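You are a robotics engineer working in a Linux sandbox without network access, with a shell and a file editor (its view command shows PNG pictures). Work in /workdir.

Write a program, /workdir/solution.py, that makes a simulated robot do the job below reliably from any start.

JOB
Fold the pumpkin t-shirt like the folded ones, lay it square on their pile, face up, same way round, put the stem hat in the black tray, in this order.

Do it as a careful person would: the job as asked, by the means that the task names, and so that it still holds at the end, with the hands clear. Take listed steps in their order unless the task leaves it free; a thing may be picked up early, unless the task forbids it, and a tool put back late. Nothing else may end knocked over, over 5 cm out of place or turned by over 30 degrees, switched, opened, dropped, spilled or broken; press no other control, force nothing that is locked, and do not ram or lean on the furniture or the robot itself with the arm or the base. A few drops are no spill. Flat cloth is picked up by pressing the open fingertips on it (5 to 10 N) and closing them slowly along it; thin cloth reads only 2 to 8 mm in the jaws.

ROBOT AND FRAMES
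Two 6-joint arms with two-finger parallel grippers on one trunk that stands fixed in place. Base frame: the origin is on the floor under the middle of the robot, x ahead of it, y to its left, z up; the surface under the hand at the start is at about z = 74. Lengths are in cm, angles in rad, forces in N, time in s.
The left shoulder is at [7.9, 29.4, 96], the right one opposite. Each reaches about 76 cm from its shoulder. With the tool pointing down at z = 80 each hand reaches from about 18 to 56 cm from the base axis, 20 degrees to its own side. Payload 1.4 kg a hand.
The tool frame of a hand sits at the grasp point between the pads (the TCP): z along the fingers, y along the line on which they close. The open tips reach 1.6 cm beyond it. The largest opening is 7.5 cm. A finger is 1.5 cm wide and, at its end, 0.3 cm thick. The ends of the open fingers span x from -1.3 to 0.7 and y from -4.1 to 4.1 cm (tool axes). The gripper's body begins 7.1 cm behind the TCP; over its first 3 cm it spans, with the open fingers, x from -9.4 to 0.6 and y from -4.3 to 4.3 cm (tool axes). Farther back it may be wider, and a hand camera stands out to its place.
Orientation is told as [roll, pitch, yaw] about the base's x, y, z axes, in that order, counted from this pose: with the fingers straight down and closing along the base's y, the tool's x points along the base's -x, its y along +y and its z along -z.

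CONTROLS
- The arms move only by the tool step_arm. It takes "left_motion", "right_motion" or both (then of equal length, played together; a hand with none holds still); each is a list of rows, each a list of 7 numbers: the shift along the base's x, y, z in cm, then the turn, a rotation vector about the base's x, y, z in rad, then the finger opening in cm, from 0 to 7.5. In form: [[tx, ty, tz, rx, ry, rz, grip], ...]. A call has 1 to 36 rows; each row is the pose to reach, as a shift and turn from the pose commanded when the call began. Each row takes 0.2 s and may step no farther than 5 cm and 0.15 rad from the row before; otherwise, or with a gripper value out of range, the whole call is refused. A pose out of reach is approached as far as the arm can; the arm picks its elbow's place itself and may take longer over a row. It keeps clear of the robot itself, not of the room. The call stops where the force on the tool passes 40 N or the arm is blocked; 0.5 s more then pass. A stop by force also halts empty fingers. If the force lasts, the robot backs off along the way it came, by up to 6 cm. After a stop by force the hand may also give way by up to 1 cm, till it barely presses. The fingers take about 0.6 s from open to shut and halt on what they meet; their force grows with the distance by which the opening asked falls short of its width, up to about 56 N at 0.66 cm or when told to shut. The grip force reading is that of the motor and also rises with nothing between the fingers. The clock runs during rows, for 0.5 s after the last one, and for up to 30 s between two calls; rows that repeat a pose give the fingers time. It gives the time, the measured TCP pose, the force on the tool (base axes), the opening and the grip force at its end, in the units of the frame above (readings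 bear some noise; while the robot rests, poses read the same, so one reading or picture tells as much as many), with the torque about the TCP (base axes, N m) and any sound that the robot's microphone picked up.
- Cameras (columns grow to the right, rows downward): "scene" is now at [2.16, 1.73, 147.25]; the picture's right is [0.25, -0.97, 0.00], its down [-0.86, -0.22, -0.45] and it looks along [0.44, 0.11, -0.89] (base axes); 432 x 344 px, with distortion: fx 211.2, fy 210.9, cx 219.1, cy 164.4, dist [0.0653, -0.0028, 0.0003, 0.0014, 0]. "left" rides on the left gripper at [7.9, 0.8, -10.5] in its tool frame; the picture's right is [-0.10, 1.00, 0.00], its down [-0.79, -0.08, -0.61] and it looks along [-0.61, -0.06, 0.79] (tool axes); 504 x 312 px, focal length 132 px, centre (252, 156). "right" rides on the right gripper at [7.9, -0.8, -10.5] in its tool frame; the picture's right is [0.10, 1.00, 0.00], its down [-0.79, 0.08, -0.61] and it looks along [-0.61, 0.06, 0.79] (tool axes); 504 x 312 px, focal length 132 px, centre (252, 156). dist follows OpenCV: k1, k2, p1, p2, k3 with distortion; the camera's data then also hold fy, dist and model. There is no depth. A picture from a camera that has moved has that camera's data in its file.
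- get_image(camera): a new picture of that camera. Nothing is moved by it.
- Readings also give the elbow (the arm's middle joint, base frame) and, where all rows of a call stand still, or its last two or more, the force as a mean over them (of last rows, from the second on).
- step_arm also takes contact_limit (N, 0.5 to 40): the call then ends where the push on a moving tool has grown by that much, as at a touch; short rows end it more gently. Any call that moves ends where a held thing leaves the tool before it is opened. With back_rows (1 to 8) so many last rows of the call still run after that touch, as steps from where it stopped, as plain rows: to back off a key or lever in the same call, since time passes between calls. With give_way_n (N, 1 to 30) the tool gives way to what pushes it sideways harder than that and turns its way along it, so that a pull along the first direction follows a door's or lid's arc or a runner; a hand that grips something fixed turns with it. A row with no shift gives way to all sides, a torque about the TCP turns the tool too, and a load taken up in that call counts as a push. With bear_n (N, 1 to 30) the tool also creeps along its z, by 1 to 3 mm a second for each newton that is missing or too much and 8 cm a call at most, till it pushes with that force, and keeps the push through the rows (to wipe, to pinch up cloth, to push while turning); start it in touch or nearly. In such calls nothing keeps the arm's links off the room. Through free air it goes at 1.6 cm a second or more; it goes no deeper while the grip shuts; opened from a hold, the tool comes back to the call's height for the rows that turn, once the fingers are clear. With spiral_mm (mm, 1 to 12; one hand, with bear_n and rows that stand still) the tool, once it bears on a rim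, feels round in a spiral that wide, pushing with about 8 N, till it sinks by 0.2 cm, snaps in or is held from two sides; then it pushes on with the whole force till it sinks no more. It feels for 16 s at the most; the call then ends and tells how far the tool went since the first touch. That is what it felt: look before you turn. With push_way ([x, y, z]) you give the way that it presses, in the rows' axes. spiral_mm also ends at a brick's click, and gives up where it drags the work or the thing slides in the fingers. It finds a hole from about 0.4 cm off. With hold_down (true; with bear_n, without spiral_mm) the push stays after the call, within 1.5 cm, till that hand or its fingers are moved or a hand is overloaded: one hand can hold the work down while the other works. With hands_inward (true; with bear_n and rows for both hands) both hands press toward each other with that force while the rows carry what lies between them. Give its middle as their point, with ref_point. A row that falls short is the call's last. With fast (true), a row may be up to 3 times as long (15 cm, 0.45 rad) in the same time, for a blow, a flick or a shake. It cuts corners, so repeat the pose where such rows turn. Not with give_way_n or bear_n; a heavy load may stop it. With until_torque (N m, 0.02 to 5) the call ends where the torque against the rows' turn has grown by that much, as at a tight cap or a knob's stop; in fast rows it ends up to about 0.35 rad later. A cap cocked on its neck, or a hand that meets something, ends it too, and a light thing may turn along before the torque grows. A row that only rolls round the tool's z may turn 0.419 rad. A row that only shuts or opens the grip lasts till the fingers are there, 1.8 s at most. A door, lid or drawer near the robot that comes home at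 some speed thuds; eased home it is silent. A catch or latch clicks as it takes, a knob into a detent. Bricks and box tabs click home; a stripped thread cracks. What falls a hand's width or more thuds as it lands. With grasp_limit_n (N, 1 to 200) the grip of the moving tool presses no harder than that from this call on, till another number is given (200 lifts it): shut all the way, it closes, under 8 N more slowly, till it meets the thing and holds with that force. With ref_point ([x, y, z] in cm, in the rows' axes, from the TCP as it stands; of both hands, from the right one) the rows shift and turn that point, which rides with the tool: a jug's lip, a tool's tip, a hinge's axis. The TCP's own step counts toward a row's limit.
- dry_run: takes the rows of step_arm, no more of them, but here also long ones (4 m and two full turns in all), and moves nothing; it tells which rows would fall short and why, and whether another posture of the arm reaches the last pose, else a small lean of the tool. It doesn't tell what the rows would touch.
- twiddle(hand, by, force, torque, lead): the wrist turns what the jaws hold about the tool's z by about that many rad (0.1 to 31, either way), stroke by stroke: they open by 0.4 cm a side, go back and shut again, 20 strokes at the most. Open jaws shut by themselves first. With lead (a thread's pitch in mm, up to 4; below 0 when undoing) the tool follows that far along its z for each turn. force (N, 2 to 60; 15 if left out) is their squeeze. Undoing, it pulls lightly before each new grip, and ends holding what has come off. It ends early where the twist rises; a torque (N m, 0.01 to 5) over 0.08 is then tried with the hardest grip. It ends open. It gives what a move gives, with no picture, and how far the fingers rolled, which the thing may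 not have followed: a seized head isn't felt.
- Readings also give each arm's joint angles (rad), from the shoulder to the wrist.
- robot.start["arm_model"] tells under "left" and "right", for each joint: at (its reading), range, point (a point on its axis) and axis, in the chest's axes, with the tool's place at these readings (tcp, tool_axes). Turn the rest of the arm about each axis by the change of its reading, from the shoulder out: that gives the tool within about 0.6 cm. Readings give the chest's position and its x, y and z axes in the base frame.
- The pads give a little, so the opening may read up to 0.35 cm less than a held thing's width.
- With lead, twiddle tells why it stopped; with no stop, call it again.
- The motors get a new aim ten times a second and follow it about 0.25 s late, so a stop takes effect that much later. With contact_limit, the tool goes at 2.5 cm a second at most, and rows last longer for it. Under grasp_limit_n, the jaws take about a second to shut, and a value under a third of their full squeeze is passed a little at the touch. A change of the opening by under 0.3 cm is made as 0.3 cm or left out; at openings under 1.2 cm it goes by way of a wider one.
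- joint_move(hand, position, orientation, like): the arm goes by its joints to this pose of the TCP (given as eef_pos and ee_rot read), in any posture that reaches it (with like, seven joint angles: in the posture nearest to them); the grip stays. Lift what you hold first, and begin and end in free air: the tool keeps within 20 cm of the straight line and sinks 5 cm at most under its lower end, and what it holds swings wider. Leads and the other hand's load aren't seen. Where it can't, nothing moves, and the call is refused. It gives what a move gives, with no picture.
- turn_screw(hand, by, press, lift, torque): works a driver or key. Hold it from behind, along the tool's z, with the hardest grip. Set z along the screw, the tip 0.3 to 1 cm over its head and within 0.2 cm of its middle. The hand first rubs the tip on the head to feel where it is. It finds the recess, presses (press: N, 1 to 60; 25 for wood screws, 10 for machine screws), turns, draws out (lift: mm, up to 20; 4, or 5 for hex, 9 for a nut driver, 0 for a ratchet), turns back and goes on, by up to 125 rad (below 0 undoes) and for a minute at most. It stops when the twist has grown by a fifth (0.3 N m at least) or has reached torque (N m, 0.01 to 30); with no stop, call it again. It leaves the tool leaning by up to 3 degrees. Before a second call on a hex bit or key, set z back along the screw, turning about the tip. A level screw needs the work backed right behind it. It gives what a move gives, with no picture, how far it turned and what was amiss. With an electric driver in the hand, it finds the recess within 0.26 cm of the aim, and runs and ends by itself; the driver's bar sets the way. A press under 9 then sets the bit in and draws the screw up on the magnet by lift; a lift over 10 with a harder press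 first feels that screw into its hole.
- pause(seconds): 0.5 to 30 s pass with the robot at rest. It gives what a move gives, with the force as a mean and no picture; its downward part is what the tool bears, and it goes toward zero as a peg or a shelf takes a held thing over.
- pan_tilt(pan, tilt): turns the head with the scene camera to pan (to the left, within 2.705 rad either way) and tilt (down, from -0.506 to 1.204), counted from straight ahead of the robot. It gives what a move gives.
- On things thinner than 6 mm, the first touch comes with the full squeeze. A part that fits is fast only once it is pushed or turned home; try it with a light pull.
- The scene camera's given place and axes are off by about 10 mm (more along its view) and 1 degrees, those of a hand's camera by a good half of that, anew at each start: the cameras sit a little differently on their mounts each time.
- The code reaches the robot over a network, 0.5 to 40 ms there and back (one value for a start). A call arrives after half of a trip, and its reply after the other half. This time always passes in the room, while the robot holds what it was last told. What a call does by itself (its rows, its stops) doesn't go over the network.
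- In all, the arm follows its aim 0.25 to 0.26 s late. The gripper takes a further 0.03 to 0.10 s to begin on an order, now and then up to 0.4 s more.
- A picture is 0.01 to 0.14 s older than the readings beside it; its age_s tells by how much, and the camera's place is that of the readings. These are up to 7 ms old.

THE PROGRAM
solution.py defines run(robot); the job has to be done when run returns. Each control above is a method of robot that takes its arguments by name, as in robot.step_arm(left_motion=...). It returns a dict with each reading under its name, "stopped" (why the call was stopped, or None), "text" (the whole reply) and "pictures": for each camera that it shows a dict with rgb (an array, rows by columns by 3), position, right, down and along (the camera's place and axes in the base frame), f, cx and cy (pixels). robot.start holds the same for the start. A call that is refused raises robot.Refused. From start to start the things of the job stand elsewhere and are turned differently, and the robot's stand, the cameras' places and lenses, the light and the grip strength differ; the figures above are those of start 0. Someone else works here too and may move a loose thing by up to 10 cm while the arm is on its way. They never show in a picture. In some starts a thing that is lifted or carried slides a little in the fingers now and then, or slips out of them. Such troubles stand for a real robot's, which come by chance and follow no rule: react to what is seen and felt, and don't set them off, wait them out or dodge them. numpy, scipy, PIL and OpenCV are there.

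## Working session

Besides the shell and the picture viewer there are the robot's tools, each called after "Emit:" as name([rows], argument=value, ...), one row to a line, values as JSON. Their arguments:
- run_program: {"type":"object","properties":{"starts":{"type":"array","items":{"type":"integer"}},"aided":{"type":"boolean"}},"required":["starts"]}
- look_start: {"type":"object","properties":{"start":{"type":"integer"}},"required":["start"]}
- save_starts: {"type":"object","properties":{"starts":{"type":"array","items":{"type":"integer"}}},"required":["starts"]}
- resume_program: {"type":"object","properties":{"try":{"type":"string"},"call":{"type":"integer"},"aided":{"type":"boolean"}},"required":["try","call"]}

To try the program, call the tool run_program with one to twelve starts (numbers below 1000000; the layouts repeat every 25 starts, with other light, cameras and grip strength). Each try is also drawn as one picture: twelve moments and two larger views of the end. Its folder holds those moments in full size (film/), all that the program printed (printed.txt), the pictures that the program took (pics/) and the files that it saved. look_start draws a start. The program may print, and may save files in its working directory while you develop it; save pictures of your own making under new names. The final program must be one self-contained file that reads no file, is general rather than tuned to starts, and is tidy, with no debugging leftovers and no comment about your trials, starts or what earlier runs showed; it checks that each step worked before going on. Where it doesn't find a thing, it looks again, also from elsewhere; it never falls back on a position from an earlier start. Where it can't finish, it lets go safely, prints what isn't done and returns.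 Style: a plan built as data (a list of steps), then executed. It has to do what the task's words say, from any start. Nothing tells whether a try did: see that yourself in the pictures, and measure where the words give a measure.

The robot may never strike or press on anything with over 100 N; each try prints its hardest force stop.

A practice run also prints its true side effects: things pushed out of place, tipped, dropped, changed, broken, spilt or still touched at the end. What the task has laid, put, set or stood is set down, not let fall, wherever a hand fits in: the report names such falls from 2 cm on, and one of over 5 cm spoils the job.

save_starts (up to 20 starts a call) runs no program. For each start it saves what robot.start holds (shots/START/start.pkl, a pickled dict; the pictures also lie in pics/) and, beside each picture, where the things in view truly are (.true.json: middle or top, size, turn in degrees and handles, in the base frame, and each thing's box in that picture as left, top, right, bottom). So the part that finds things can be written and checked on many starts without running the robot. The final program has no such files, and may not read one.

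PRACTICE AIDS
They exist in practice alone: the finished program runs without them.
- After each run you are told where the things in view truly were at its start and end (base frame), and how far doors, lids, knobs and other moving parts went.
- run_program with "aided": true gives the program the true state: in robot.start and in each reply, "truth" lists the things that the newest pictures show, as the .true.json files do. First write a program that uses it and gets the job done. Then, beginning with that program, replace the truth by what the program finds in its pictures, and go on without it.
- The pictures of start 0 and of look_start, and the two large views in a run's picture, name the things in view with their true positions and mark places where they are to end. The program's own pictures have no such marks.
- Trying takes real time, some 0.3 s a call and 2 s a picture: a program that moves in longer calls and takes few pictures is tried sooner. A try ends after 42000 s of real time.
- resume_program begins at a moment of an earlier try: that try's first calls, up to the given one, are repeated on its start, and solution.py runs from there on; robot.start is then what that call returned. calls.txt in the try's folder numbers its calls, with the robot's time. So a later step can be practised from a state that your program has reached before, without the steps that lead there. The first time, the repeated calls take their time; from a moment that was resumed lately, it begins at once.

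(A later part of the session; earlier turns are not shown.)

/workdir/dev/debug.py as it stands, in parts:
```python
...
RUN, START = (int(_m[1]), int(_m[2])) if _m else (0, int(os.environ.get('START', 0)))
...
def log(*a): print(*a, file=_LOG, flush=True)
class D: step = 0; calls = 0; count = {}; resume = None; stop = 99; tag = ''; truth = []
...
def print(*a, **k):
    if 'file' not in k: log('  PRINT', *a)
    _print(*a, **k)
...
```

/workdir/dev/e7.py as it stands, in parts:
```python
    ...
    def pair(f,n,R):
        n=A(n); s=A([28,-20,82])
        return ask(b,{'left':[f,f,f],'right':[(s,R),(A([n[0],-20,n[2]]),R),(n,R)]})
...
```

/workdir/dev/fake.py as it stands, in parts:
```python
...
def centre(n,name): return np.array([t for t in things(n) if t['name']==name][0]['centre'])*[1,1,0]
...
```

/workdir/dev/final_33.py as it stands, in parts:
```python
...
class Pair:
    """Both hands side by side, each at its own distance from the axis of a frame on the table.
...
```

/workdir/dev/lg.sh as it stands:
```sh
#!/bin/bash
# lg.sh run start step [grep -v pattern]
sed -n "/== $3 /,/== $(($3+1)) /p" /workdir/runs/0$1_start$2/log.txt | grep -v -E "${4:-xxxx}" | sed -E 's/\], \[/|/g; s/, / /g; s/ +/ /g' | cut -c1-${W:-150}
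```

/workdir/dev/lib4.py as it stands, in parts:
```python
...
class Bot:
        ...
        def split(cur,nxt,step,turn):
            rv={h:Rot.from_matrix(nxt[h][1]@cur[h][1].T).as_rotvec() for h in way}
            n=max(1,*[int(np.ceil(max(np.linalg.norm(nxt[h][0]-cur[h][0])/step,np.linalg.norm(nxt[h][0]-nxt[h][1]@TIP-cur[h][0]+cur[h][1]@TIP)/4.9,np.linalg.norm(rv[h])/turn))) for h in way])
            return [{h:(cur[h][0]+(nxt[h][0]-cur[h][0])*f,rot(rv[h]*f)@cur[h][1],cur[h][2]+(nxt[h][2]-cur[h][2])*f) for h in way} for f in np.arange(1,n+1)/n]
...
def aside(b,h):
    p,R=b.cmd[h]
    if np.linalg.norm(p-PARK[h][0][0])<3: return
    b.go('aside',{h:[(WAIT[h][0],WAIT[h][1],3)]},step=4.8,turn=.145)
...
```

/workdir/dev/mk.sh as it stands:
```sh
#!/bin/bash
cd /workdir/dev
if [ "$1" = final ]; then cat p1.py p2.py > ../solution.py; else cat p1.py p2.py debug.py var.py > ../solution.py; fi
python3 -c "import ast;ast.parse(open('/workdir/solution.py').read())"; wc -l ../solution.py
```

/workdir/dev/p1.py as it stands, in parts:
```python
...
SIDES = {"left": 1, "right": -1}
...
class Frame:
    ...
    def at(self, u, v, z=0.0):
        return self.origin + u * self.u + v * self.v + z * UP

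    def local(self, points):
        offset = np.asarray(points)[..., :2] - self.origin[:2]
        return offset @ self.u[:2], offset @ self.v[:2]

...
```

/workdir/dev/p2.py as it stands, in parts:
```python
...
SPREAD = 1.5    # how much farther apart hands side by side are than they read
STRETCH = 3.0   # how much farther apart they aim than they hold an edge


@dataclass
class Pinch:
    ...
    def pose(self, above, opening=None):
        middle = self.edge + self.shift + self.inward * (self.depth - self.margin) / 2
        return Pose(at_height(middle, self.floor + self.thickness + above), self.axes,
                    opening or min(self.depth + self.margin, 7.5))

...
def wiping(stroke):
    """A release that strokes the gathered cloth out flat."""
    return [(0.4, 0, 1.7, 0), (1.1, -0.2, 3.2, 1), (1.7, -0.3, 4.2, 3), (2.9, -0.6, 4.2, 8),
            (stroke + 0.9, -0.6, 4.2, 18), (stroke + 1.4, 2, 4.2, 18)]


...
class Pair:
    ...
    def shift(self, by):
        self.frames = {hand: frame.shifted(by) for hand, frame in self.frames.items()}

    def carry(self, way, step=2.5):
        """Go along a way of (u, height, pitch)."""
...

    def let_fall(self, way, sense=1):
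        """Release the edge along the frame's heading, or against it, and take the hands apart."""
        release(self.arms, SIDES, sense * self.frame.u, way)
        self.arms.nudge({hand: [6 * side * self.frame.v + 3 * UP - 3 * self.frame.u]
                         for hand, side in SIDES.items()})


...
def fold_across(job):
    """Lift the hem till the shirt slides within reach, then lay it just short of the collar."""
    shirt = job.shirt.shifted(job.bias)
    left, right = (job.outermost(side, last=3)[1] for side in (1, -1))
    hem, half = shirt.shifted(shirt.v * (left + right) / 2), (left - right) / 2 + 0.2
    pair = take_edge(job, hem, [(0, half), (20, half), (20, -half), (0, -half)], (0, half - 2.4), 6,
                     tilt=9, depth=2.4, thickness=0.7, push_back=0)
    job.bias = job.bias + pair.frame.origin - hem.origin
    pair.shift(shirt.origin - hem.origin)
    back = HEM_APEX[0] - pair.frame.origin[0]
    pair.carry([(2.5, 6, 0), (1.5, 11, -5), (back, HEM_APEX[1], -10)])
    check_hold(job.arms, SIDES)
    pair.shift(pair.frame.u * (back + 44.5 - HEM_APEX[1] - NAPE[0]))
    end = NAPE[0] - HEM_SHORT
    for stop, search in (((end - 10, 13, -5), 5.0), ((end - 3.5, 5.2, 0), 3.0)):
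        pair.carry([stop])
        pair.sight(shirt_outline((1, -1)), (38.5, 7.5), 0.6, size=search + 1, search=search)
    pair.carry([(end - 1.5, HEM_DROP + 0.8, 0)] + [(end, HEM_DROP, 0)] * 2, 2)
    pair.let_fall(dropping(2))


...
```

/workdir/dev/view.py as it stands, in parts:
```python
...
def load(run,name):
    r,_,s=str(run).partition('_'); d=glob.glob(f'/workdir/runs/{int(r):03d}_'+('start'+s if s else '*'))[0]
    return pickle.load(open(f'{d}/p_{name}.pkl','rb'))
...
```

```bash
cd /workdir/dev; W=190 ./lg.sh 32 310 11 "rise|park" | cut -c1-190; python3 last.py 6 32 310,303,307 11l -3,-2,-1 2>&1 | tail -3; cat last.py
```

```text
== 11 take the folded shirt by its open end (call 117) bias [ 0.2 -2.1]
118 [151] come l[33.9 14.2 82.3][6 -32 -88] F[2 0 0] o5.54/0 r[34.6 3.6 82.7][-6 -33 99] F[1 1 1] o5.31/0 
119 pic 11l0 [[36.2 15.4 76.0|37.3 4.8 75.4|39.6 14.3 74.7|39.5 4.3 75.2]] [31.4 8.7 74.2] 77.6
 > match [ 0. -0.4] q0.97 at [29.99 13.16]
120 pic 11r0 [[36.2 15.4 76.0|37.3 4.8 75.4|39.6 14.3 74.7|39.5 4.3 75.2]] [31.4 8.7 74.2] 77.6
 > match [0.4 0.6] q0.97 at [31.27 4.1 ]
121 [152] land_on_edges l[34. 13.9 78. ][7 -33 -89] F[0 1 1] o5.54/0 r[35.3 3.5 77.8][-7 -33 99] F[0 0 1] o5.31/0 
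122 pic 11l1 [[36.2 15.4 76.0|37.3 4.8 75.4|39.6 14.3 74.7|39.5 4.3 75.2]] [31.4 8.7 74.2] 77.6
 > match [0.2 1. ] q0.93 at [30.19 14.16]
123 pic 11r1 [[36.2 15.4 76.0|37.3 4.8 75.4|39.6 14.3 74.7|39.5 4.3 75.2]] [31.4 8.7 74.2] 77.6
 > match [-0.1 0.7] q0.92 at [31.26 3.84]
124 [153] land_on_edges l[33.9 14.4 75.6][7 -33 -89] F[0 0 1] o7.5/0 r[35.2 4. 75.8][-6 -33 99] F[0 0 1] o7.5/0 
125 [155] press l[34. 14.4 74.7][7 -33 -89] F[-1 1 7] o7.5/0 r[35.5 4.4 75. ][-8 -34 99] F[-1 -2 5] o7.5/0 
126 pic 11l2 [[36.5 15.0 74.7|37.4 5.2 75.2|39.7 14.3 74.4|39.7 4.6 74.6]] [31.4 8.7 74.2] 77.6
 > match [-0.2 -1.3] q0.96 at [29.99 12.86]
127 pic 11r2 [[36.5 15.0 74.7|37.4 5.2 75.2|39.7 14.3 74.4|39.7 4.6 74.6]] [31.4 8.7 74.2] 77.6
 > match [0.4 0.1] q0.99 at [31.63 4.21]
128 [158] pinch_up l[38.5 14.3 74.9][31 -31 -102] F[-2 0 5] o0.37/55 r[40.1 6.2 74.9][-32 -33 112] F[-1 -1 6] o0.83/50 
129 [159] lift l[38.1 15.4 76.3][27 -30 -99] F[-1 -1 -1] o0.37/55 r[40.2 5.5 75.6][-28 -31 110] F[0 0 -2] o0.83/49 
130 [160] missed_layers l[39.7 15.4 78.1][27 -30 -100] F[-1 -1 0] o0.37/55 r[41.5 5.3 77. ][-27 -30 109] F[-1 1 0] o0.83/49 
131 pic 11l3 [[40.3 16.9 78.2|40.8 6.6 78.0|43.1 14.9 75.0|42.1 5.2 75.9]] [39.4 10.1 76.5] 79.5
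132 pic 11r3 [[40.3 16.9 78.2|40.8 6.6 78.0|43.1 14.9 75.0|42.1 5.2 75.9]] [39.4 10.1 76.5] 79.5
133 [161] missed_layers l[38.8 15.2 77.1][28 -31 -101] F[0 0 1] o0.37/55 r[40.6 5.4 76.4][-28 -31 110] F[1 0 1] o0.83/49 
 > missed_layers []
 > take_edge [11.25 6.46 -4.58]
134 pic 11l4 [[39.5 16.9 77.1|40.1 6.6 77.4|42.9 14.9 74.9|41.5 5.2 75.3]] [38.7 10.0 75.6] 78.8
135 [164] release l[30.7 16.9 81.9][28 -30 -100] F[0 0 -1] o2.48/0 r[32.9 2.5 80.9][-28 -30 110] F[1 1 -1] o2.53/0 
136 pic 11l5 [[39.0 17.0 76.1|38.7 6.0 76.0|42.9 14.8 74.8|41.5 4.8 75.1]] [34.9 9.4 74.2] 77.4
137 [165] let_fall l[27.1 22.8 84.8][28 -30 -100] F[0 0 -1] o2.48/0 r[30.5 -3.7 84.2][-28 -30 110] F[1 1 0] o2.53/0 
 PRINT Trouble in 'take the folded shirt by its open end': the hem is not in the grip
139 [167] come l[34.9 14.7 82.7][6 -32 -89] F[-1 1 0] o5.54/0 r[35.9 3.7 82.5][-8 -33 99] F[-2 -1 0] o5.47/0 
140 pic 11l6 [[39.0 17.0 76.1|38.7 6.0 76.0|42.9 14.8 74.8|41.5 4.8 75.1]] [34.9 9.4 74.2] 77.4
 > match [ 3.7 -0.2] q0.97 at [33.69 13.36]
141 pic 11r4 [[39.0 17.0 76.1|38.7 6.0 76.0|42.9 14.8 74.8|41.5 4.8 75.1]] [34.9 9.4 74.2] 77.4
 > match [4. 1.4] q0.97 at [34.87 4.9 ]
142 [168] land_on_edges l[38.6 14. 77.6][6 -32 -88] F[-2 -1 1] o5.54/0 r[39.9 3.1 77.6][-6 -32 98] F[-2 -1 0] o5.47/0 
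143 pic 11l7 [[39.0 17.0 76.1|38.7 6.0 76.0|42.9 14.8 74.8|41.5 4.8 75.1]] [34.9 9.4 74.2] 77.4
 > match [0.7 0.9] q0.95 at [34.39 14.26]
144 pic 11r5 [[39.0 17.0 76.1|38.7 6.0 76.0|42.9 14.8 74.8|41.5 4.8 75.1]] [34.9 9.4 74.2] 77.4
 > match [-0.6 2.3] q0.98 at [34.41 5.64]
145 [169] land_on_edges l[39.9 15. 75.9][7 -33 -89] F[0 -1 2] o7.5/0 r[40. 4.1 76. ][-6 -33 98] F[-1 -1 0] o7.47/0 
146 [171] press l[40.3 14.8 74.9][7 -33 -89] F[-2 2 7] o7.5/0 r[40.3 4.6 75.2][-7 -34 99] F[-2 -2 6] o7.47/0 
147 pic 11l8 [[40.3 16.7 76.9|39.0 6.1 76.1|43.0 14.7 74.4|41.7 4.9 75.0]] [35.1 9.4 74.2] 77.4
 > match [ 0.8 -0.7] q0.99 at [35.19 13.56]
148 pic 11r6 [[40.3 16.7 76.9|39.0 6.1 76.1|43.0 14.7 74.4|41.7 4.9 75.0]] [35.1 9.4 74.2] 77.4
 > match [-0.1 1. ] q1.00 at [34.44 5.14]
149 [172] land_on_edges r[39.2 4.3 77.2][-6 -33 98] F[1 0 0] o7.47/0 
150 [174] press r[39.5 4.6 75.6][-7 -33 99] F[-1 -1 0] o7.47/0 
151 [176] press r[39.7 5. 75.1][-8 -34 99] F[-1 -2 5] o7.47/0 
152 pic 11r7 [[40.3 16.7 76.9|39.0 6.0 76.1|43.0 14.7 74.4|41.7 4.9 74.8]] [35.0 9.5 74.2] 77.4
 > match [-0.4 0.3] q1.00 at [34.04 5.44]
153 [177] land_on_edges r[38.4 4.3 76.6][-6 -33 98] F[0 1 0] o7.47/0 
154 [179] press r[38.8 4.7 75.2][-7 -34 99] F[0 1 1] o7.47/0 
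155 [182] press r[39.1 5. 75. ][-8 -34 100] F[-2 -1 6] o7.47/0 
156 pic 11r8 [[40.3 16.7 76.9|39.1 5.9 76.1|43.0 14.7 74.4|41.8 5.0 74.6]] [34.9 9.5 74.2] 77.4
 > match [-0.1 0.3] q0.99 at [33.94 5.74]
157 [185] pinch_up l[45.1 14.4 74.7][32 -32 -103] F[-1 0 6] o0.81/13 r[43.8 6.4 74.8][-33 -33 113] F[-2 0 6] o0.85/54 
158 [186] lift l[44.9 15.2 75.4][27 -31 -100] F[-1 0 -1] o0.78/12 r[43.7 5.7 75.8][-29 -31 110] F[0 1 -1] o0.85/53 
159 [187] missed_layers l[46.3 15.3 77.1][27 -31 -100] F[-1 -1 -1] o0.78/12 r[45.1 5.7 77.3][-28 -31 110] F[0 1 -1] o0.85/53 
160 pic 11l9 [[45.2 17.2 79.3|43.7 6.9 80.1|47.2 15.5 75.6|45.1 6.1 76.9]] [44.2 10.4 75.5] 80.7
161 pic 11r9 [[45.2 17.2 79.3|43.7 6.9 80.1|47.2 15.5 75.6|45.1 6.1 76.9]] [44.2 10.4 75.5] 80.7
162 [188] missed_layers l[45.6 15.2 76.5][28 -31 -101] F[0 -1 0] o0.78/12 r[44.2 5.8 76.5][-29 -31 111] F[2 1 0] o0.85/53 
 > missed_layers []
 > take_edge [11.14 5.81 -5.98]
163 [189] carry l[44.6 14.4 79.4][1 -34 -86] F[-3 -2 1] o0.78/12 r[43.9 4.4 80.1][-3 -34 97] F[0 1 0] o0.85/53 
164 pic 11l10 [[44.3 16.3 81.5|43.6 5.8 83.1|45.0 14.6 77.5|43.9 5.0 79.5]] [42.5 9.3 78.4] 83.5
165 pic 11r10 [[44.4 16.3 81.5|43.6 5.8 83.1|45.0 14.6 77.5|43.9 5.0 79.5]] [42.5 9.3 78.4] 83.5
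 > after: True shirt [26.75 16.26] -1.5 box [41.43 10.86] 5.0 [21.95 17.08 0.99]
== 12 lay it on the pile (call 165) bias [ 0.2 -2.1]
# last.py cols run starts step cam idx[,idx] [z]: hand pictures by index (negative from the end)
from view import *
import re
ims=[]; run,starts,key,idx=sys.argv[2:6]
for s in starts.split(','):
    L=open(glob.glob(f'/workdir/runs/{int(run):03d}_start{s}/log.txt')[0]).read(); N=re.findall(rf'pic ({key}\d+)',L)
    for i in idx.split(','):
        try: n=N[int(i)]
        except IndexError: continue
        im=load(f'{run}_{s}',n)[0]['rgb'][60:216,146:358,::-1]; im=cv2.convertScaleAbs(cv2.resize(im,None,fx=1.8,fy=1.8,interpolation=cv2.INTER_CUBIC),alpha=1.25)
        cv2.putText(im,f'{s}/{n}',(4,14),0,.5,(0,255,255),1); ims.append(im)
cv2.imwrite('/workdir/v/o.png',tile(ims,int(sys.argv[1])))
```

```bash
cd /workdir/dev; cat > a24.py <<'E'
# a24.py RUN..: sideways shift of the hem relative to the nape through the cross fold, turn and lay
from view import *
import re
def tr(run,s,n):
    r=load(f'{run}_{s}',n)[1]; return [t for t in r['truth'] if t['name']=='pumpkin t-shirt'][0]
A=[]
for run in sys.argv[1:]:
  o=0 if int(run)>30 else -1
  for d in sorted(glob.glob(f'/workdir/runs/{int(run):03d}_start*')):
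    s=d.split('start')[-1]; txt=open(d+'/log.txt').read()
    sec=txt.split(f'== {7+o} ')[1].split('\n== ')[0]; names=re.findall(r'pic (\w+) \[',sec)
    if len(re.findall('take_edge',sec))!=1: continue
    T0=tr(run,s,names[0]); H0=np.array(T0['own_corners'])[:2,:2]; n0=np.array(T0['neck'])[:2]
    C=np.array(T0['corners'])[:,:2]; C=C[np.argsort(C[:,0])]; mid0=C[:2].mean(0); u=n0-mid0; u/=np.linalg.norm(u); v=np.array([-u[1],u[0]])
    rel=lambda T:(np.array(T['own_corners'])[:2,:2]-np.array(T['neck'])[:2])@v
    r0=rel(T0); L=[n for n in names if 'l' in n]
    seq=[rel(tr(run,s,n))-r0 for n in (L[-5],L[-4],L[-3],L[-2],L[-1])]
    gap=re.findall(r'take_edge \[(.*)\]',sec)[0].split(); m=re.findall(r'match \[ *([-\d.]+) +([-\d.]+) *\] q([\d.]+)',sec)[-4:]
    print(run,s,f'y{n0[1]:.0f} hem0 {r0.round(1)}',' '.join(f'{x.mean():5.1f}' for x in seq),'end R,L',seq[-1].round(1),'aside',[round(float(x),1) for x in gap[1:]],'sight v',[float(x[1]) for x in m]); A.append([n0[1],*[x.mean() for x in seq],*seq[-1],(float(gap[1])+float(gap[2]))/2])
A=np.array(A); print(A.mean(0).round(2),A.std(0).round(2)); print('corr with y',np.polyfit(A[:,0],A[:,5],1),np.corrcoef(A[:,0],A[:,5])[0,1],'with aside',np.polyfit(A[:,-1],A[:,5],1),np.corrcoef(A[:,-1],A[:,5])[0,1])
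E
python3 a24.py 30 31 32; W=190 ./lg.sh 32 305 7 "rise|park" | cut -c1-170
```

```text
30 200 y18 hem0 [-5.8  6. ]  -0.2  -0.1   0.1   0.4   0.3 end R,L [-0.1  0.7] aside [6.7, -6.1] sight v [0.1, -1.3, 0.2, -0.3]
30 201 y24 hem0 [-5.5  5.7]   0.3   1.2   1.1   1.2  -0.2 end R,L [-0.9  0.5] aside [6.4, -4.8] sight v [-0.5, -4.3, -0.4, 1.1]
30 202 y15 hem0 [-6.1  4.1]  -2.0  -1.0  -0.0   0.1   0.5 end R,L [0.5 0.5] aside [6.2, -6.2] sight v [0.8, 2.7, 0.2, -0.9]
30 205 y21 hem0 [-4.3  5.3]   0.1   0.6   0.2   0.8   1.1 end R,L [1.1 1.2] aside [6.4, -4.5] sight v [-0.2, -3.3, 0.1, 1.4]
30 206 y18 hem0 [-7.2  6.8]  -0.6   0.0  -0.4  -0.1  -0.3 end R,L [ 0.1 -0.7] aside [8.1, -6.8] sight v [-0.3, -0.6, -0.2, 0.0]
30 207 y23 hem0 [-6.3  6.9]  -1.4  -0.7  -0.2  -0.2  -0.3 end R,L [-0.6  0.1] aside [7.6, -6.7] sight v [0.4, 0.9, 0.1, -0.3]
30 208 y15 hem0 [-5.8  4.9]   1.5   1.9   1.5   1.4   1.8 end R,L [1.9 1.7] aside [5.8, -6.0] sight v [-0.6, -2.2, -0.1, -0.3]
30 209 y25 hem0 [-4.2  4.1]   0.7   0.9   0.5   0.2   1.1 end R,L [1.  1.3] aside [5.7, -4.8] sight v [-0.5, -2.3, 0.0, 0.2]
30 210 y12 hem0 [-2.9  5.1]  -0.4  -0.8   1.1   0.8   0.4 end R,L [-0.2  1. ] aside [5.5, -4.5] sight v [2.0, 1.2, -1.0, -0.1]
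30 231 y19 hem0 [-4.3  6.9]  -1.4  -1.3  -1.2  -1.7  -1.8 end R,L [-2.1 -1.6] aside [7.5, -6.8] sight v [0.2, 0.7, -0.3, 0.0]
30 233 y14 hem0 [-3.3  4. ]   0.0   0.1   0.9   0.4   0.4 end R,L [0.2 0.7] aside [5.2, -4.5] sight v [0.9, -0.6, -1.0, -0.2]
30 235 y14 hem0 [-2.5  3. ]  -0.8  -0.6  -2.0  -1.9  -1.8 end R,L [-2.6 -0.9] aside [5.4, -4.0] sight v [-1.8, -1.7, 0.2, -0.4]
31 250 y19 hem0 [-6.8  5.8]   0.3   0.7   0.6   0.8   0.9 end R,L [1.5 0.3] aside [6.0, -5.6] sight v [-0.6, -0.9, 0.1, -0.2]
31 252 y16 hem0 [-7.1  5.4]  -1.0  -1.0  -0.1   0.1   0.3 end R,L [ 0.9 -0.3] aside [6.7, -6.6] sight v [1.0, 1.1, 0.2, -1.0]
31 253 y9 hem0 [-7.3  5.4]  -0.2   0.4  -0.7  -0.7  -0.4 end R,L [-0.1 -0.7] aside [6.2, -6.3] sight v [-1.0, -1.4, 0.3, -0.9]
31 254 y9 hem0 [-4.9  5.4]   0.6   0.9   0.2   0.1  -1.0 end R,L [-2. -0.] aside [6.5, -4.6] sight v [-0.8, -5.0, -0.1, 1.7]
31 255 y20 hem0 [-5.5  5.8]  -0.3   0.1  -0.1   0.1   0.6 end R,L [0.9 0.3] aside [6.7, -6.6] sight v [-0.2, -2.8, 0.1, 0.0]
31 256 y18 hem0 [-7.4  6.4]  -0.7  -0.0   0.7   0.6   0.7 end R,L [1.2 0.3] aside [7.0, -6.6] sight v [0.8, -0.1, 0.2, 0.1]
31 258 y16 hem0 [-6.6  5.1]   0.6   0.7   0.9   0.9   1.0 end R,L [1.  1.1] aside [6.0, -5.1] sight v [-0.1, -2.9, -0.2, 0.6]
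31 259 y25 hem0 [-6.   6.3]  -0.7   0.3  -0.5  -0.5  -1.3 end R,L [-2.1 -0.4] aside [5.2, -4.2] sight v [-0.8, -0.8, 0.2, -0.3]
31 260 y14 hem0 [-7.3  6.9]   0.5   0.3   0.3   0.5   0.8 end R,L [1.3 0.3] aside [6.2, -5.8] sight v [-0.3, -1.6, 0.3, -0.1]
31 281 y19 hem0 [-3.9  7.2]  -3.2  -2.5  -1.1  -0.6   0.1 end R,L [-0.2  0.4] aside [7.0, -6.7] sight v [1.1, 0.7, 0.6, 0.4]
31 283 y16 hem0 [-3.2  5.9]   1.9   1.8   0.8   0.0   0.0 end R,L [-0.5  0.5] aside [5.7, -5.5] sight v [-1.2, -2.2, -0.4, -0.3]
31 285 y14 hem0 [-6.5  6.5]   0.4   0.8  -0.7  -0.9  -1.0 end R,L [-1.1 -1. ] aside [5.2, -4.7] sight v [-1.7, -2.7, 0.1, 1.0]
32 300 y18 hem0 [-5.1  6.6]  -1.9  -2.0  -0.4   0.9   1.4 end R,L [1.4 1.3] aside [6.4, -7.2] sight v [1.7, -0.2, 1.0, 0.1]
32 303 y8 hem0 [-6.8  4.9]   0.7   1.2   0.3   0.2   0.7 end R,L [ 1.4 -0.1] aside [5.2, -6.9] sight v [-1.4, -2.1, 0.4, -0.8]
32 304 y9 hem0 [-1.5  4.7]   2.3   1.9  -1.1  -2.1  -2.6 end R,L [-3.2 -2. ] aside [5.7, -4.5] sight v [-3.1, -5.0, 0.0, 0.8]
32 305 y21 hem0 [-6.6  6.9]   0.2   0.8   0.1   0.2   0.5 end R,L [0.9 0.2] aside [6.2, -6.3] sight v [-0.4, -2.8, 0.1, 0.0]
32 306 y17 hem0 [-6.5  7.1]  -2.4  -2.0  -0.4  -0.0   0.6 end R,L [1.1 0. ] aside [6.1, -6.4] sight v [1.5, 0.9, 0.5, -0.1]
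32 307 y22 hem0 [-6.7  6.1]  -2.3  -1.6   1.0   1.2   1.0 end R,L [0.8 1.1] aside [6.5, -6.0] sight v [2.5, 1.6, 0.1, -0.4]
32 308 y17 hem0 [-5.7  4.7]   1.6   1.8   0.1  -0.9  -0.7 end R,L [-0.7 -0.7] aside [5.8, -5.6] sight v [-1.9, -1.8, -0.3, -0.5]
32 309 y25 hem0 [-4.   4.6]   0.3   0.8  -0.8  -0.8  -0.6 end R,L [-1.4  0.1] aside [5.9, -4.8] sight v [-1.3, -1.6, -0.1, -0.1]
32 310 y14 hem0 [-4.3  5. ]   0.0   0.2  -0.7  -1.5  -1.5 end R,L [-2.3 -0.8] aside [5.9, -5.8] sight v [-1.3, -1.5, -0.2, -0.1]
32 331 y19 hem0 [-5.4  5.3]  -1.1  -0.6   1.6   2.1   2.1 end R,L [2.4 1.7] aside [7.1, -6.2] sight v [2.0, -1.0, 0.2, -0.4]
32 333 y17 hem0 [-7.1  5.8]   2.3   2.8   1.5   0.9   1.0 end R,L [1.  0.9] aside [6.7, -5.8] sight v [-1.7, -3.7, -0.6, -0.6]
32 335 y13 hem0 [-6.8  6.6]   0.6   0.6  -0.5  -0.6  -0.2 end R,L [ 0.1 -0.6] aside [5.9, -5.1] sight v [-1.1, -1.6, 0.1, -0.2]
[17.05 -0.16  0.18  0.07  0.04  0.1   0.02  0.18  0.27] [4.56 1.28 1.19 0.84 0.93 1.05 1.37 0.87 0.35]
corr with y [ 0.05110682 -0.77320789] 0.22277239147440583 with aside [-0.91832551  0.34585615] -0.30428203958688327
== 7 fold the hem up to the collar (call 68) bias [0.6 1.7]
69 pic 7s0 [[27.2 15.7 74.7|27.6 29.2 74.6|57.4 18.7 75.1|57.9 24.2 75.9]] [65.3 20.9 74.2] 76.6
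70 [85] come l[27. 30.9 82.8][10 -30 -95] F[2 2 0] o5.46/0 r[26.6 18.2 83.7][-10 -33 93] F[-1 -2 0] o5.37/0 
71 pic 7l0 [[27.2 15.7 74.7|27.6 29.2 74.6|57.4 18.7 75.1|57.9 24.2 75.9]] [65.3 20.9 74.2] 76.6
 > match [ 0.7 -2.3] q0.99 at [27.21 28.3 ]
72 pic 7r0 [[27.2 15.7 74.7|27.6 29.2 74.6|57.4 18.7 75.1|57.9 24.2 75.9]] [65.3 20.9 74.2] 76.6
 > match [ 0.8 -2.4] q1.00 at [26.81 16.03]
73 [86] land_on_edges l[27.6 28.1 78.4][11 -32 -98] F[0 0 0] o5.46/0 r[27.3 16.5 78.9][-11 -33 93] F[1 0 1] o5.37/0 
74 pic 7l1 [[27.2 15.7 74.7|27.6 29.2 74.6|57.4 18.7 75.1|57.9 24.2 75.9]] [65.3 20.9 74.2] 76.6
 > match [ 0.2 -0.3] q0.99 at [27.41 28. ]
75 pic 7r1 [[27.2 15.7 74.7|27.6 29.2 74.6|57.4 18.7 75.1|57.9 24.2 75.9]] [65.3 20.9 74.2] 76.6
 > match [ 0.3 -0.1] q0.99 at [27.11 16.02]
76 [87] land_on_edges l[28. 27.9 75.8][11 -32 -98] F[0 -1 2] o3.84/0 r[27.5 15.8 76.6][-11 -33 94] F[0 -1 0] o3.78/0 
77 [90] press l[28.1 27.9 74.6][11 -32 -98] F[-2 1 7] o3.84/0 r[27.6 16. 74.9][-11 -33 94] F[-2 -2 6] o3.78/0 
78 pic 7l2 [[27.2 16.0 74.7|27.7 29.1 74.6|57.4 18.7 75.1|57.9 24.2 75.9]] [65.3 20.9 74.2] 76.6
 > match [-0.1 0.1] q0.98 at [27.31 28.1 ]
79 pic 7r2 [[27.2 16.0 74.7|27.7 29.1 74.6|57.4 18.7 75.1|57.9 24.2 75.9]] [65.3 20.9 74.2] 76.6
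 > match [0.1 0.7] q0.99 at [27.2 16.52]
80 [92] pinch_up l[29.8 27.4 74.6][11 -34 -98] F[-2 1 9] o0.45/10 r[29.7 17. 74.9][-12 -35 95] F[-2 -2 4] o0.54/9 
81 [93] lift l[29.4 27. 76.2][10 -33 -98] F[0 0 -1] o0.45/10 r[29.5 16.4 75.7][-10 -32 93] F[0 0 0] o0.54/8 
82 [94] missed_layers l[30.9 27. 78.2][10 -33 -98] F[0 -1 -1] o0.45/10 r[31.2 16.3 77.4][-10 -32 93] F[0 0 -1] o0.54/8 
83 pic 7l3 [[30.7 16.4 77.3|30.7 28.2 78.4|56.7 18.7 75.1|57.1 24.2 75.9]] [64.5 21.0 74.2] 80.0
84 pic 7r3 [[30.7 16.4 77.3|30.7 28.2 78.4|56.7 18.7 75.1|57.1 24.2 75.9]] [64.5 21.0 74.2] 80.0
85 [95] missed_layers l[30.3 26.9 77.1][11 -33 -98] F[0 0 1] o0.45/9 r[30.1 16.7 76.7][-11 -32 93] F[0 1 0] o0.54/8 
 > missed_layers []
 > take_edge [13.45 6.24 -6.3 ]
86 [97] carry l[20. 27.6 92.9][10 -31 -96] F[0 -1 -1] o0.45/10 r[20.4 14.9 93.6][-11 -32 94] F[0 1 -1] o0.54/8 
87 pic 7l4 [[19.7 15.2 93.4|19.7 28.7 93.2|38.0 18.2 75.1|38.4 23.7 75.9]] [45.9 20.6 74.2] 94.7
88 pic 7r4 [[19.7 15.2 93.4|19.7 28.7 93.2|38.0 18.2 75.1|38.4 23.7 75.9]] [45.9 20.6 74.2] 94.7
89 [99] carry l[29.9 27.8 87.2][6 -33 -96] F[-1 -1 -1] o0.45/9 r[29.7 15. 89.3][-6 -34 91] F[-2 -1 0] o0.54/7 
90 pic 7l5 [[29.1 15.2 89.4|29.7 29.0 87.6|38.0 18.2 75.1|38.4 23.7 75.9]] [45.9 20.6 74.2] 90.6
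 > match [-0.4 -0.4] q0.99 at [45.4 27.62]
91 pic 7r5 [[29.1 15.2 89.4|29.7 29.0 87.6|38.0 18.2 75.1|38.4 23.7 75.9]] [45.9 20.6 74.2] 90.6
 > match [-1.3 -2.8] q0.98 at [44.33 12.32]
92 [101] carry l[36.2 26.8 79.8][0 -34 -93] F[-2 -1 0] o0.45/9 r[35.4 14.3 80.4][-1 -34 88] F[-1 -1 0] o0.54/7 
93 pic 7l6 [[35.0 14.4 80.6|36.2 28.0 80.2|38.0 18.2 75.1|38.4 23.7 75.9]] [45.9 20.6 74.2] 81.8
 > match [-0.1 0.1] q0.98 at [45.3 27.72]
94 pic 7r6 [[35.0 14.4 80.6|36.2 28.0 80.2|38.0 18.2 75.1|38.4 23.7 75.9]] [45.9 20.6 74.2] 81.8
 > match [0. 0.] q0.95 at [44.33 12.32]
95 [102] carry l[39.4 26.7 76.9][0 -34 -93] F[-1 -1 1] o0.45/10 r[38.8 14.3 77.6][-1 -34 88] F[-1 -1 0] o0.54/8 
96 pic 7l7 [[38.5 14.3 77.8|39.3 27.9 77.3|38.4 18.1 75.0|39.1 23.7 75.6]] [46.1 20.5 74.2] 79.0
97 [104] release l[41.7 28.6 81.4][-1 -34 -92] F[0 1 -1] o2.49/0 r[40.7 11.7 81.4][0 -33 88] F[2 2 -1] o2.49/0 
98 pic 7l8 [[41.7 14.9 76.8|41.6 27.7 76.6|38.4 18.2 75.0|39.1 23.7 75.5]] [46.1 20.5 74.2] 78.0
99 [105] let_fall l[39.1 35. 84.4][-1 -33 -91] F[-1 -1 0] o2.49/0 r[37.4 5.6 84.5][0 -32 87] F[1 2 0] o2.49/0 
102 pic 7s1 [[41.7 14.9 76.8|41.6 27.7 76.6|38.4 18.2 75.0|39.1 23.7 75.5]] [46.1 20.5 74.2] 78.0
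 > after: True shirt [25.63 22.09] -2.4 box [34.71 20.72] -1.0 [20. 19.03 1. ]
== 8 turn the folded shirt round (call 102) bias [ 1.4 -0.8]
```

```bash
cd /workdir/dev; cat > a25.py <<'E'
# a25.py RUN..: can both hands' sightings predict the hem's sideways offset?
from view import *
import re
def tr(run,s,n):
    r=load(f'{run}_{s}',n)[1]; return [t for t in r['truth'] if t['name']=='pumpkin t-shirt'][0]
A=[]
num=lambda t:np.array(re.findall(r'-?[\d.]+',t),float)
for run in sys.argv[1:]:
  o=0 if int(run)>30 else -1
  for d in sorted(glob.glob(f'/workdir/runs/{int(run):03d}_start*')):
    s=d.split('start')[-1]; txt=open(d+'/log.txt').read()
    sec=txt.split(f'== {7+o} ')[1].split('\n== ')[0]; names=re.findall(r'pic (\w+) \[',sec)
    if len(re.findall('take_edge',sec))!=1: continue
    T0=tr(run,s,names[0]); n0=np.array(T0['neck'])[:2]
    C=np.array(T0['corners'])[:,:2]; C=C[np.argsort(C[:,0])]; mid0=C[:2].mean(0); u=n0-mid0; u/=np.linalg.norm(u); v=np.array([-u[1],u[0]])
    rel=lambda T:(np.array(T['own_corners'])[:2,:2]-np.array(T['neck'])[:2])@v
    r0=rel(T0); L=[n for n in names if 'l' in n]; seq=[(rel(tr(run,s,n))-r0).mean() for n in L[-3:]]
    deg=float(re.search(r'after: \w+ shirt \[.*?\] ([-\d.]+)',sec)[1]); V=np.array([-np.sin(np.radians(deg)),np.cos(np.radians(deg))])
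    gap,aL,aR=num(re.findall(r'take_edge \[(.*)\]',sec)[0]); at=[num(x) for x in re.findall(r' at \[(.*)\]',sec)[-2:]]
    car=re.findall(r'carry l\[(.*?)\].* r\[(.*?)\]',sec); e=[]
    for l,r in car[-2:]: e+=[7.5+(num(l)[:2]-at[0])@V-aL,-7.5+(num(r)[:2]-at[1])@V-aR]
    hw=abs((C[0]-C[1])@v); sw=abs((C[2]-C[3])@v); smid=(C[2:].mean(0)-n0)@v
    print(run,s,f'y{n0[1]:3.0f} at sight eL {e[0]:5.1f} eR {e[1]:5.1f} true {seq[0]:5.1f} | end eL {e[2]:5.1f} eR {e[3]:5.1f} true {seq[1]:5.1f} after {seq[2]:5.1f} | hem w {hw:.1f} sh w {sw:.1f} shoulders mid {smid:.1f}')
    A.append([*e,*seq,hw,sw,smid,n0[1],aL,aR])
A=np.array(A); np.save('/tmp/a25.npy',A); print(A.mean(0).round(2),A.std(0).round(2))
for name,X,y in (('sight',A[:,:2],A[:,4]-A[:,9]),('end',A[:,2:4],A[:,5]-A[:,9]),('after',A[:,2:4],A[:,6]-A[:,9]),('after, nape',A[:,2:4],A[:,6]),('after+w',A[:,[2,3,7,8,11,12]],A[:,6]-A[:,9])):
    X=np.c_[X,np.ones(len(X))]; c=np.linalg.lstsq(X,y,rcond=None)[0]; print(name,c.round(2),'mean',y.mean().round(2),'sd',y.std().round(2),'->',(y-X@c).std().round(2))
E
python3 a25.py 30 31 32
```

```text
30 200 y 18 at sight eL  -0.3 eR  -0.5 true   0.1 | end eL   0.0 eR  -0.1 true   0.4 after   0.3 | hem w 18.8 sh w 19.3 shoulders mid 0.0
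30 201 y 24 at sight eL   0.5 eR   1.2 true   1.1 | end eL   0.2 eR   0.9 true   1.2 after  -0.2 | hem w 17.8 sh w 18.4 shoulders mid 0.5
30 202 y 15 at sight eL  -0.2 eR  -2.8 true  -0.0 | end eL  -0.0 eR  -2.8 true   0.1 after   0.5 | hem w 16.8 sh w 16.3 shoulders mid 0.6
30 205 y 21 at sight eL  -0.3 eR  -0.2 true   0.2 | end eL   0.1 eR   0.3 true   0.8 after   1.1 | hem w 17.4 sh w 18.0 shoulders mid 0.3
30 206 y 18 at sight eL   0.0 eR  -1.7 true  -0.4 | end eL   0.1 eR  -1.5 true  -0.1 after  -0.3 | hem w 19.9 sh w 15.6 shoulders mid 0.0
30 207 y 23 at sight eL   0.0 eR  -2.3 true  -0.2 | end eL   0.1 eR  -2.1 true  -0.2 after  -0.3 | hem w 19.6 sh w 19.1 shoulders mid 0.2
30 208 y 15 at sight eL   0.2 eR  -0.2 true   1.5 | end eL  -0.0 eR  -0.5 true   1.4 after   1.8 | hem w 17.0 sh w 16.3 shoulders mid 1.2
30 209 y 25 at sight eL   0.1 eR  -0.4 true   0.5 | end eL   0.1 eR  -0.2 true   0.2 after   1.1 | hem w 15.5 sh w 17.5 shoulders mid 0.0
30 210 y 12 at sight eL   0.9 eR  -0.8 true   1.1 | end eL   0.2 eR  -1.4 true   0.8 after   0.4 | hem w 15.1 sh w 13.9 shoulders mid 1.7
30 231 y 19 at sight eL   0.3 eR  -2.7 true  -1.2 | end eL   0.0 eR  -2.8 true  -1.7 after  -1.8 | hem w 19.1 sh w 12.0 shoulders mid -0.8
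30 233 y 14 at sight eL   0.9 eR  -0.9 true   0.9 | end eL   0.1 eR  -1.7 true   0.4 after   0.4 | hem w 15.6 sh w 13.9 shoulders mid 1.8
30 235 y 14 at sight eL  -0.2 eR  -2.2 true  -2.0 | end eL  -0.0 eR  -1.8 true  -1.9 after  -1.8 | hem w 14.4 sh w 13.7 shoulders mid 1.9
31 250 y 19 at sight eL  -0.1 eR  -1.0 true   0.6 | end eL   0.0 eR  -0.9 true   0.8 after   0.9 | hem w 17.7 sh w 16.5 shoulders mid 1.4
31 252 y 16 at sight eL  -0.2 eR  -1.4 true  -0.1 | end eL   0.0 eR  -1.1 true   0.1 after   0.3 | hem w 17.5 sh w 18.3 shoulders mid 0.4
31 253 y  9 at sight eL  -0.1 eR  -1.4 true  -0.7 | end eL  -0.1 eR  -1.2 true  -0.7 after  -0.4 | hem w 17.5 sh w 19.0 shoulders mid 0.3
31 254 y  9 at sight eL   0.1 eR   0.1 true   0.2 | end eL  -0.0 eR  -0.1 true   0.1 after  -1.0 | hem w 17.6 sh w 16.5 shoulders mid 0.5
31 255 y 20 at sight eL  -0.2 eR   0.5 true  -0.1 | end eL  -0.1 eR   0.8 true   0.1 after   0.6 | hem w 18.2 sh w 18.3 shoulders mid 0.4
31 256 y 18 at sight eL  -0.2 eR  -1.2 true   0.7 | end eL  -0.1 eR  -0.8 true   0.6 after   0.7 | hem w 18.1 sh w 17.1 shoulders mid 1.2
31 258 y 16 at sight eL   0.2 eR   0.3 true   0.9 | end eL   0.1 eR   0.3 true   0.9 after   1.0 | hem w 17.3 sh w 17.5 shoulders mid 0.0
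31 259 y 25 at sight eL   0.1 eR  -1.5 true  -0.5 | end eL  -0.1 eR  -1.6 true  -0.5 after  -1.3 | hem w 17.0 sh w 14.8 shoulders mid 2.3
31 260 y 14 at sight eL  -0.3 eR  -0.4 true   0.3 | end eL  -0.1 eR  -0.1 true   0.5 after   0.8 | hem w 17.7 sh w 17.6 shoulders mid 0.1
31 281 y 19 at sight eL  -0.7 eR  -2.4 true  -1.1 | end eL  -0.1 eR  -1.8 true  -0.6 after   0.1 | hem w 18.5 sh w 16.5 shoulders mid 1.4
31 283 y 16 at sight eL   0.4 eR  -1.0 true   0.8 | end eL  -0.0 eR  -1.3 true   0.0 after   0.0 | hem w 17.0 sh w 16.4 shoulders mid 0.5
31 285 y 14 at sight eL   0.1 eR  -1.4 true  -0.7 | end eL  -0.3 eR  -1.7 true  -0.9 after  -1.0 | hem w 17.3 sh w 15.6 shoulders mid 1.0
32 300 y 18 at sight eL  -1.0 eR  -0.5 true  -0.4 | end eL   0.0 eR   0.6 true   0.9 after   1.4 | hem w 17.6 sh w 18.4 shoulders mid -0.4
32 303 y  8 at sight eL  -0.3 eR  -0.8 true   0.3 | end eL  -0.0 eR  -0.4 true   0.2 after   0.7 | hem w 17.2 sh w 19.4 shoulders mid 0.9
32 304 y  9 at sight eL   0.4 eR  -0.8 true  -1.1 | end eL  -0.3 eR  -1.3 true  -2.1 after  -2.6 | hem w 16.0 sh w 14.5 shoulders mid -0.5
32 305 y 21 at sight eL  -0.0 eR   0.4 true   0.1 | end eL  -0.0 eR   0.5 true   0.2 after   0.5 | hem w 17.9 sh w 18.3 shoulders mid 0.4
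32 306 y 17 at sight eL  -0.7 eR  -1.4 true  -0.4 | end eL   0.2 eR  -0.5 true  -0.0 after   0.6 | hem w 17.0 sh w 18.2 shoulders mid 0.4
32 307 y 22 at sight eL  -0.1 eR  -1.0 true   1.0 | end eL   0.1 eR  -0.8 true   1.2 after   1.0 | hem w 17.6 sh w 18.6 shoulders mid 0.6
32 308 y 17 at sight eL   0.4 eR  -1.9 true   0.1 | end eL  -0.0 eR  -2.3 true  -0.9 after  -0.7 | hem w 17.4 sh w 14.5 shoulders mid 0.4
32 309 y 25 at sight eL   0.1 eR  -2.3 true  -0.8 | end eL  -0.0 eR  -2.0 true  -0.8 after  -0.6 | hem w 15.5 sh w 13.6 shoulders mid 1.8
32 310 y 14 at sight eL   0.4 eR  -1.8 true  -0.7 | end eL  -0.2 eR  -2.2 true  -1.5 after  -1.5 | hem w 17.0 sh w 15.5 shoulders mid -0.1
32 331 y 19 at sight eL  -0.1 eR   1.4 true   1.6 | end eL   0.0 eR   1.6 true   2.1 after   2.1 | hem w 17.3 sh w 19.4 shoulders mid 0.0
32 333 y 17 at sight eL   0.7 eR   0.7 true   1.5 | end eL   0.0 eR   0.1 true   0.9 after   1.0 | hem w 18.4 sh w 18.3 shoulders mid 0.5
32 335 y 13 at sight eL  -0.2 eR  -1.3 true  -0.5 | end eL  -0.1 eR  -1.0 true  -0.6 after  -0.2 | hem w 17.5 sh w 17.4 shoulders mid -0.0
[ 3.000e-02 -9.300e-01 -1.000e-02 -8.600e-01  7.000e-02  4.000e-02
  1.000e-01  1.736e+01  1.678e+01  5.800e-01  1.705e+01  6.230e+00
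 -5.690e+00] [0.4  1.04 0.11 1.08 0.84 0.93 1.05 1.15 1.92 0.72 4.56 0.69 0.89]
sight [0.22 0.66 0.1 ] mean -0.51 sd 1.07 -> 0.81
end [2.43 0.7  0.08] mean -0.54 sd 1.15 -> 0.77
after [2.38 0.7  0.13] mean -0.48 sd 1.26 -> 0.94
after, nape [3.46 0.51 0.56] mean 0.1 sd 1.05 -> 0.74
after+w [ 1.83  0.53 -0.15  0.13  0.16 -0.6  -3.94] mean -0.48 sd 1.26 -> 0.71
```

```bash
cd /workdir/dev; python3 - <<'E'
import numpy as np
A=np.load('/tmp/a25.npy'); d=A[:,1]-A[:,0]
for name,m in (('all',A[:,8]>0),('sh>=17',A[:,8]>=17)):
  for yn,y in (('nape',A[:,6]),('shoulders',A[:,6]-A[:,9]),('half',A[:,6]-A[:,9]/2)):
    c=np.polyfit(d[m],y[m],1); r=y[m]-.5*d[m]; print(name,m.sum(),yn,c.round(2),'now mean %.2f rms %.2f'%(y[m].mean(),np.sqrt((y[m]**2).mean())),'| slope .5: mean %.2f sd %.2f'%(r.mean(),r.std()))
E
```

```text
all 36 nape [0.59 0.67] now mean 0.10 rms 1.05 | slope .5: mean 0.58 sd 0.84
all 36 shoulders [0.76 0.25] now mean -0.48 rms 1.35 | slope .5: mean -0.00 sd 1.02
all 36 half [0.68 0.46] now mean -0.19 rms 1.12 | slope .5: mean 0.29 sd 0.86
sh>=17 19 nape [0.42 0.77] now mean 0.63 rms 0.88 | slope .5: mean 0.80 sd 0.50
sh>=17 19 shoulders [0.51 0.5 ] now mean 0.33 rms 0.82 | slope .5: mean 0.49 sd 0.61
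sh>=17 19 half [0.47 0.63] now mean 0.48 rms 0.82 | slope .5: mean 0.64 sd 0.52
```

```bash
cd /workdir/dev; python3 - <<'E'
s=open('p2.py').read()
def rep(a,b):
    global s
    assert s.count(a)==1,(a,s.count(a)); s=s.replace(a,b)
rep('''    def let_fall(self, way, sense=1):
''','''    def centre(self):
        """Where the two hands find the cloth at different places sideways, go halfway between them."""
        off = {hand: frame.local(self.arms.pose(hand).tip)[1] - self.aside[hand]
               for hand, frame in self.frames.items()}
        excess = np.mean(list(off.values())) - off[self.leader] + SIDES[self.leader] * DRIFT
        self.shift(-np.clip(excess, -1.5, 1.5) * self.frame.v)

    def let_fall(self, way, sense=1):
''')
rep('''STRETCH = 3.0   # how much farther apart they aim than they hold an edge
''','''STRETCH = 3.0   # how much farther apart they aim than they hold an edge
DRIFT = 0.55    # how far toward the leading hand an edge falls when they let it go
''')
rep('''search=search)
    pair.carry([(end - 1.5''','''search=search)
    pair.centre()
    pair.carry([(end - 1.5''')
open('p2.py','w').write(s)
E
cat > var.py <<'E'
ALL_LAYERS = 9
GRIP_DEPTHS = (7.2, (7.2, 7.9, 7.9)[(START - 37) % 3], 8.5)
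_dropping = dropping
def dropping(stroke):
    return wiping(stroke) if D.step == 11 and (START - 37) % 3 == 2 else _dropping(stroke)
_centre = Pair.centre
def centre(self):
    before = self.frame.origin; _centre(self); log('  > centre', round(float((self.frame.origin - before) @ self.frame.v), 2))
Pair.centre = centre
log('  > variant', GRIP_DEPTHS, (START - 37) % 3)
E
./mk.sh; python3 fake.py 37 39 2>&1 | tail -5; grep -h "centre\|variant" /tmp/f/log.txt
```

```text
1485 ../solution.py
                                                    ~~~~~~^^^
  File "/workdir/dev/fake.py", line 5, in things
    def things(n): return json.load(open(glob.glob(f'/workdir/shots/{n}/pics/*scene.true.json')[0]))['things']
                                         ~~~~~~~~~~~~~~~~~~~~~~~~~~~~~~~~~~~~~~~~~~~~~~~~~~~~~~^^^
IndexError: list index out of range
  > variant (7.2, 7.2, 8.5) 0
```

```bash
cd /workdir/dev; python3 fake.py 35 33 2>&1 | tail -5; grep -h "centre\|variant" /tmp/f/log.txt; cp p2.py old_p2_34.py; cp var.py old_var_34.py
```

```text
Trouble in 'take the folded shirt by its open end': the hem is not in the grip
35 t 293
Trouble in 'take the folded shirt by its open end': the hem is not in the grip
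33 t 295
  > variant (7.2, 7.9, 8.5) 2
  > centre 0.95
```

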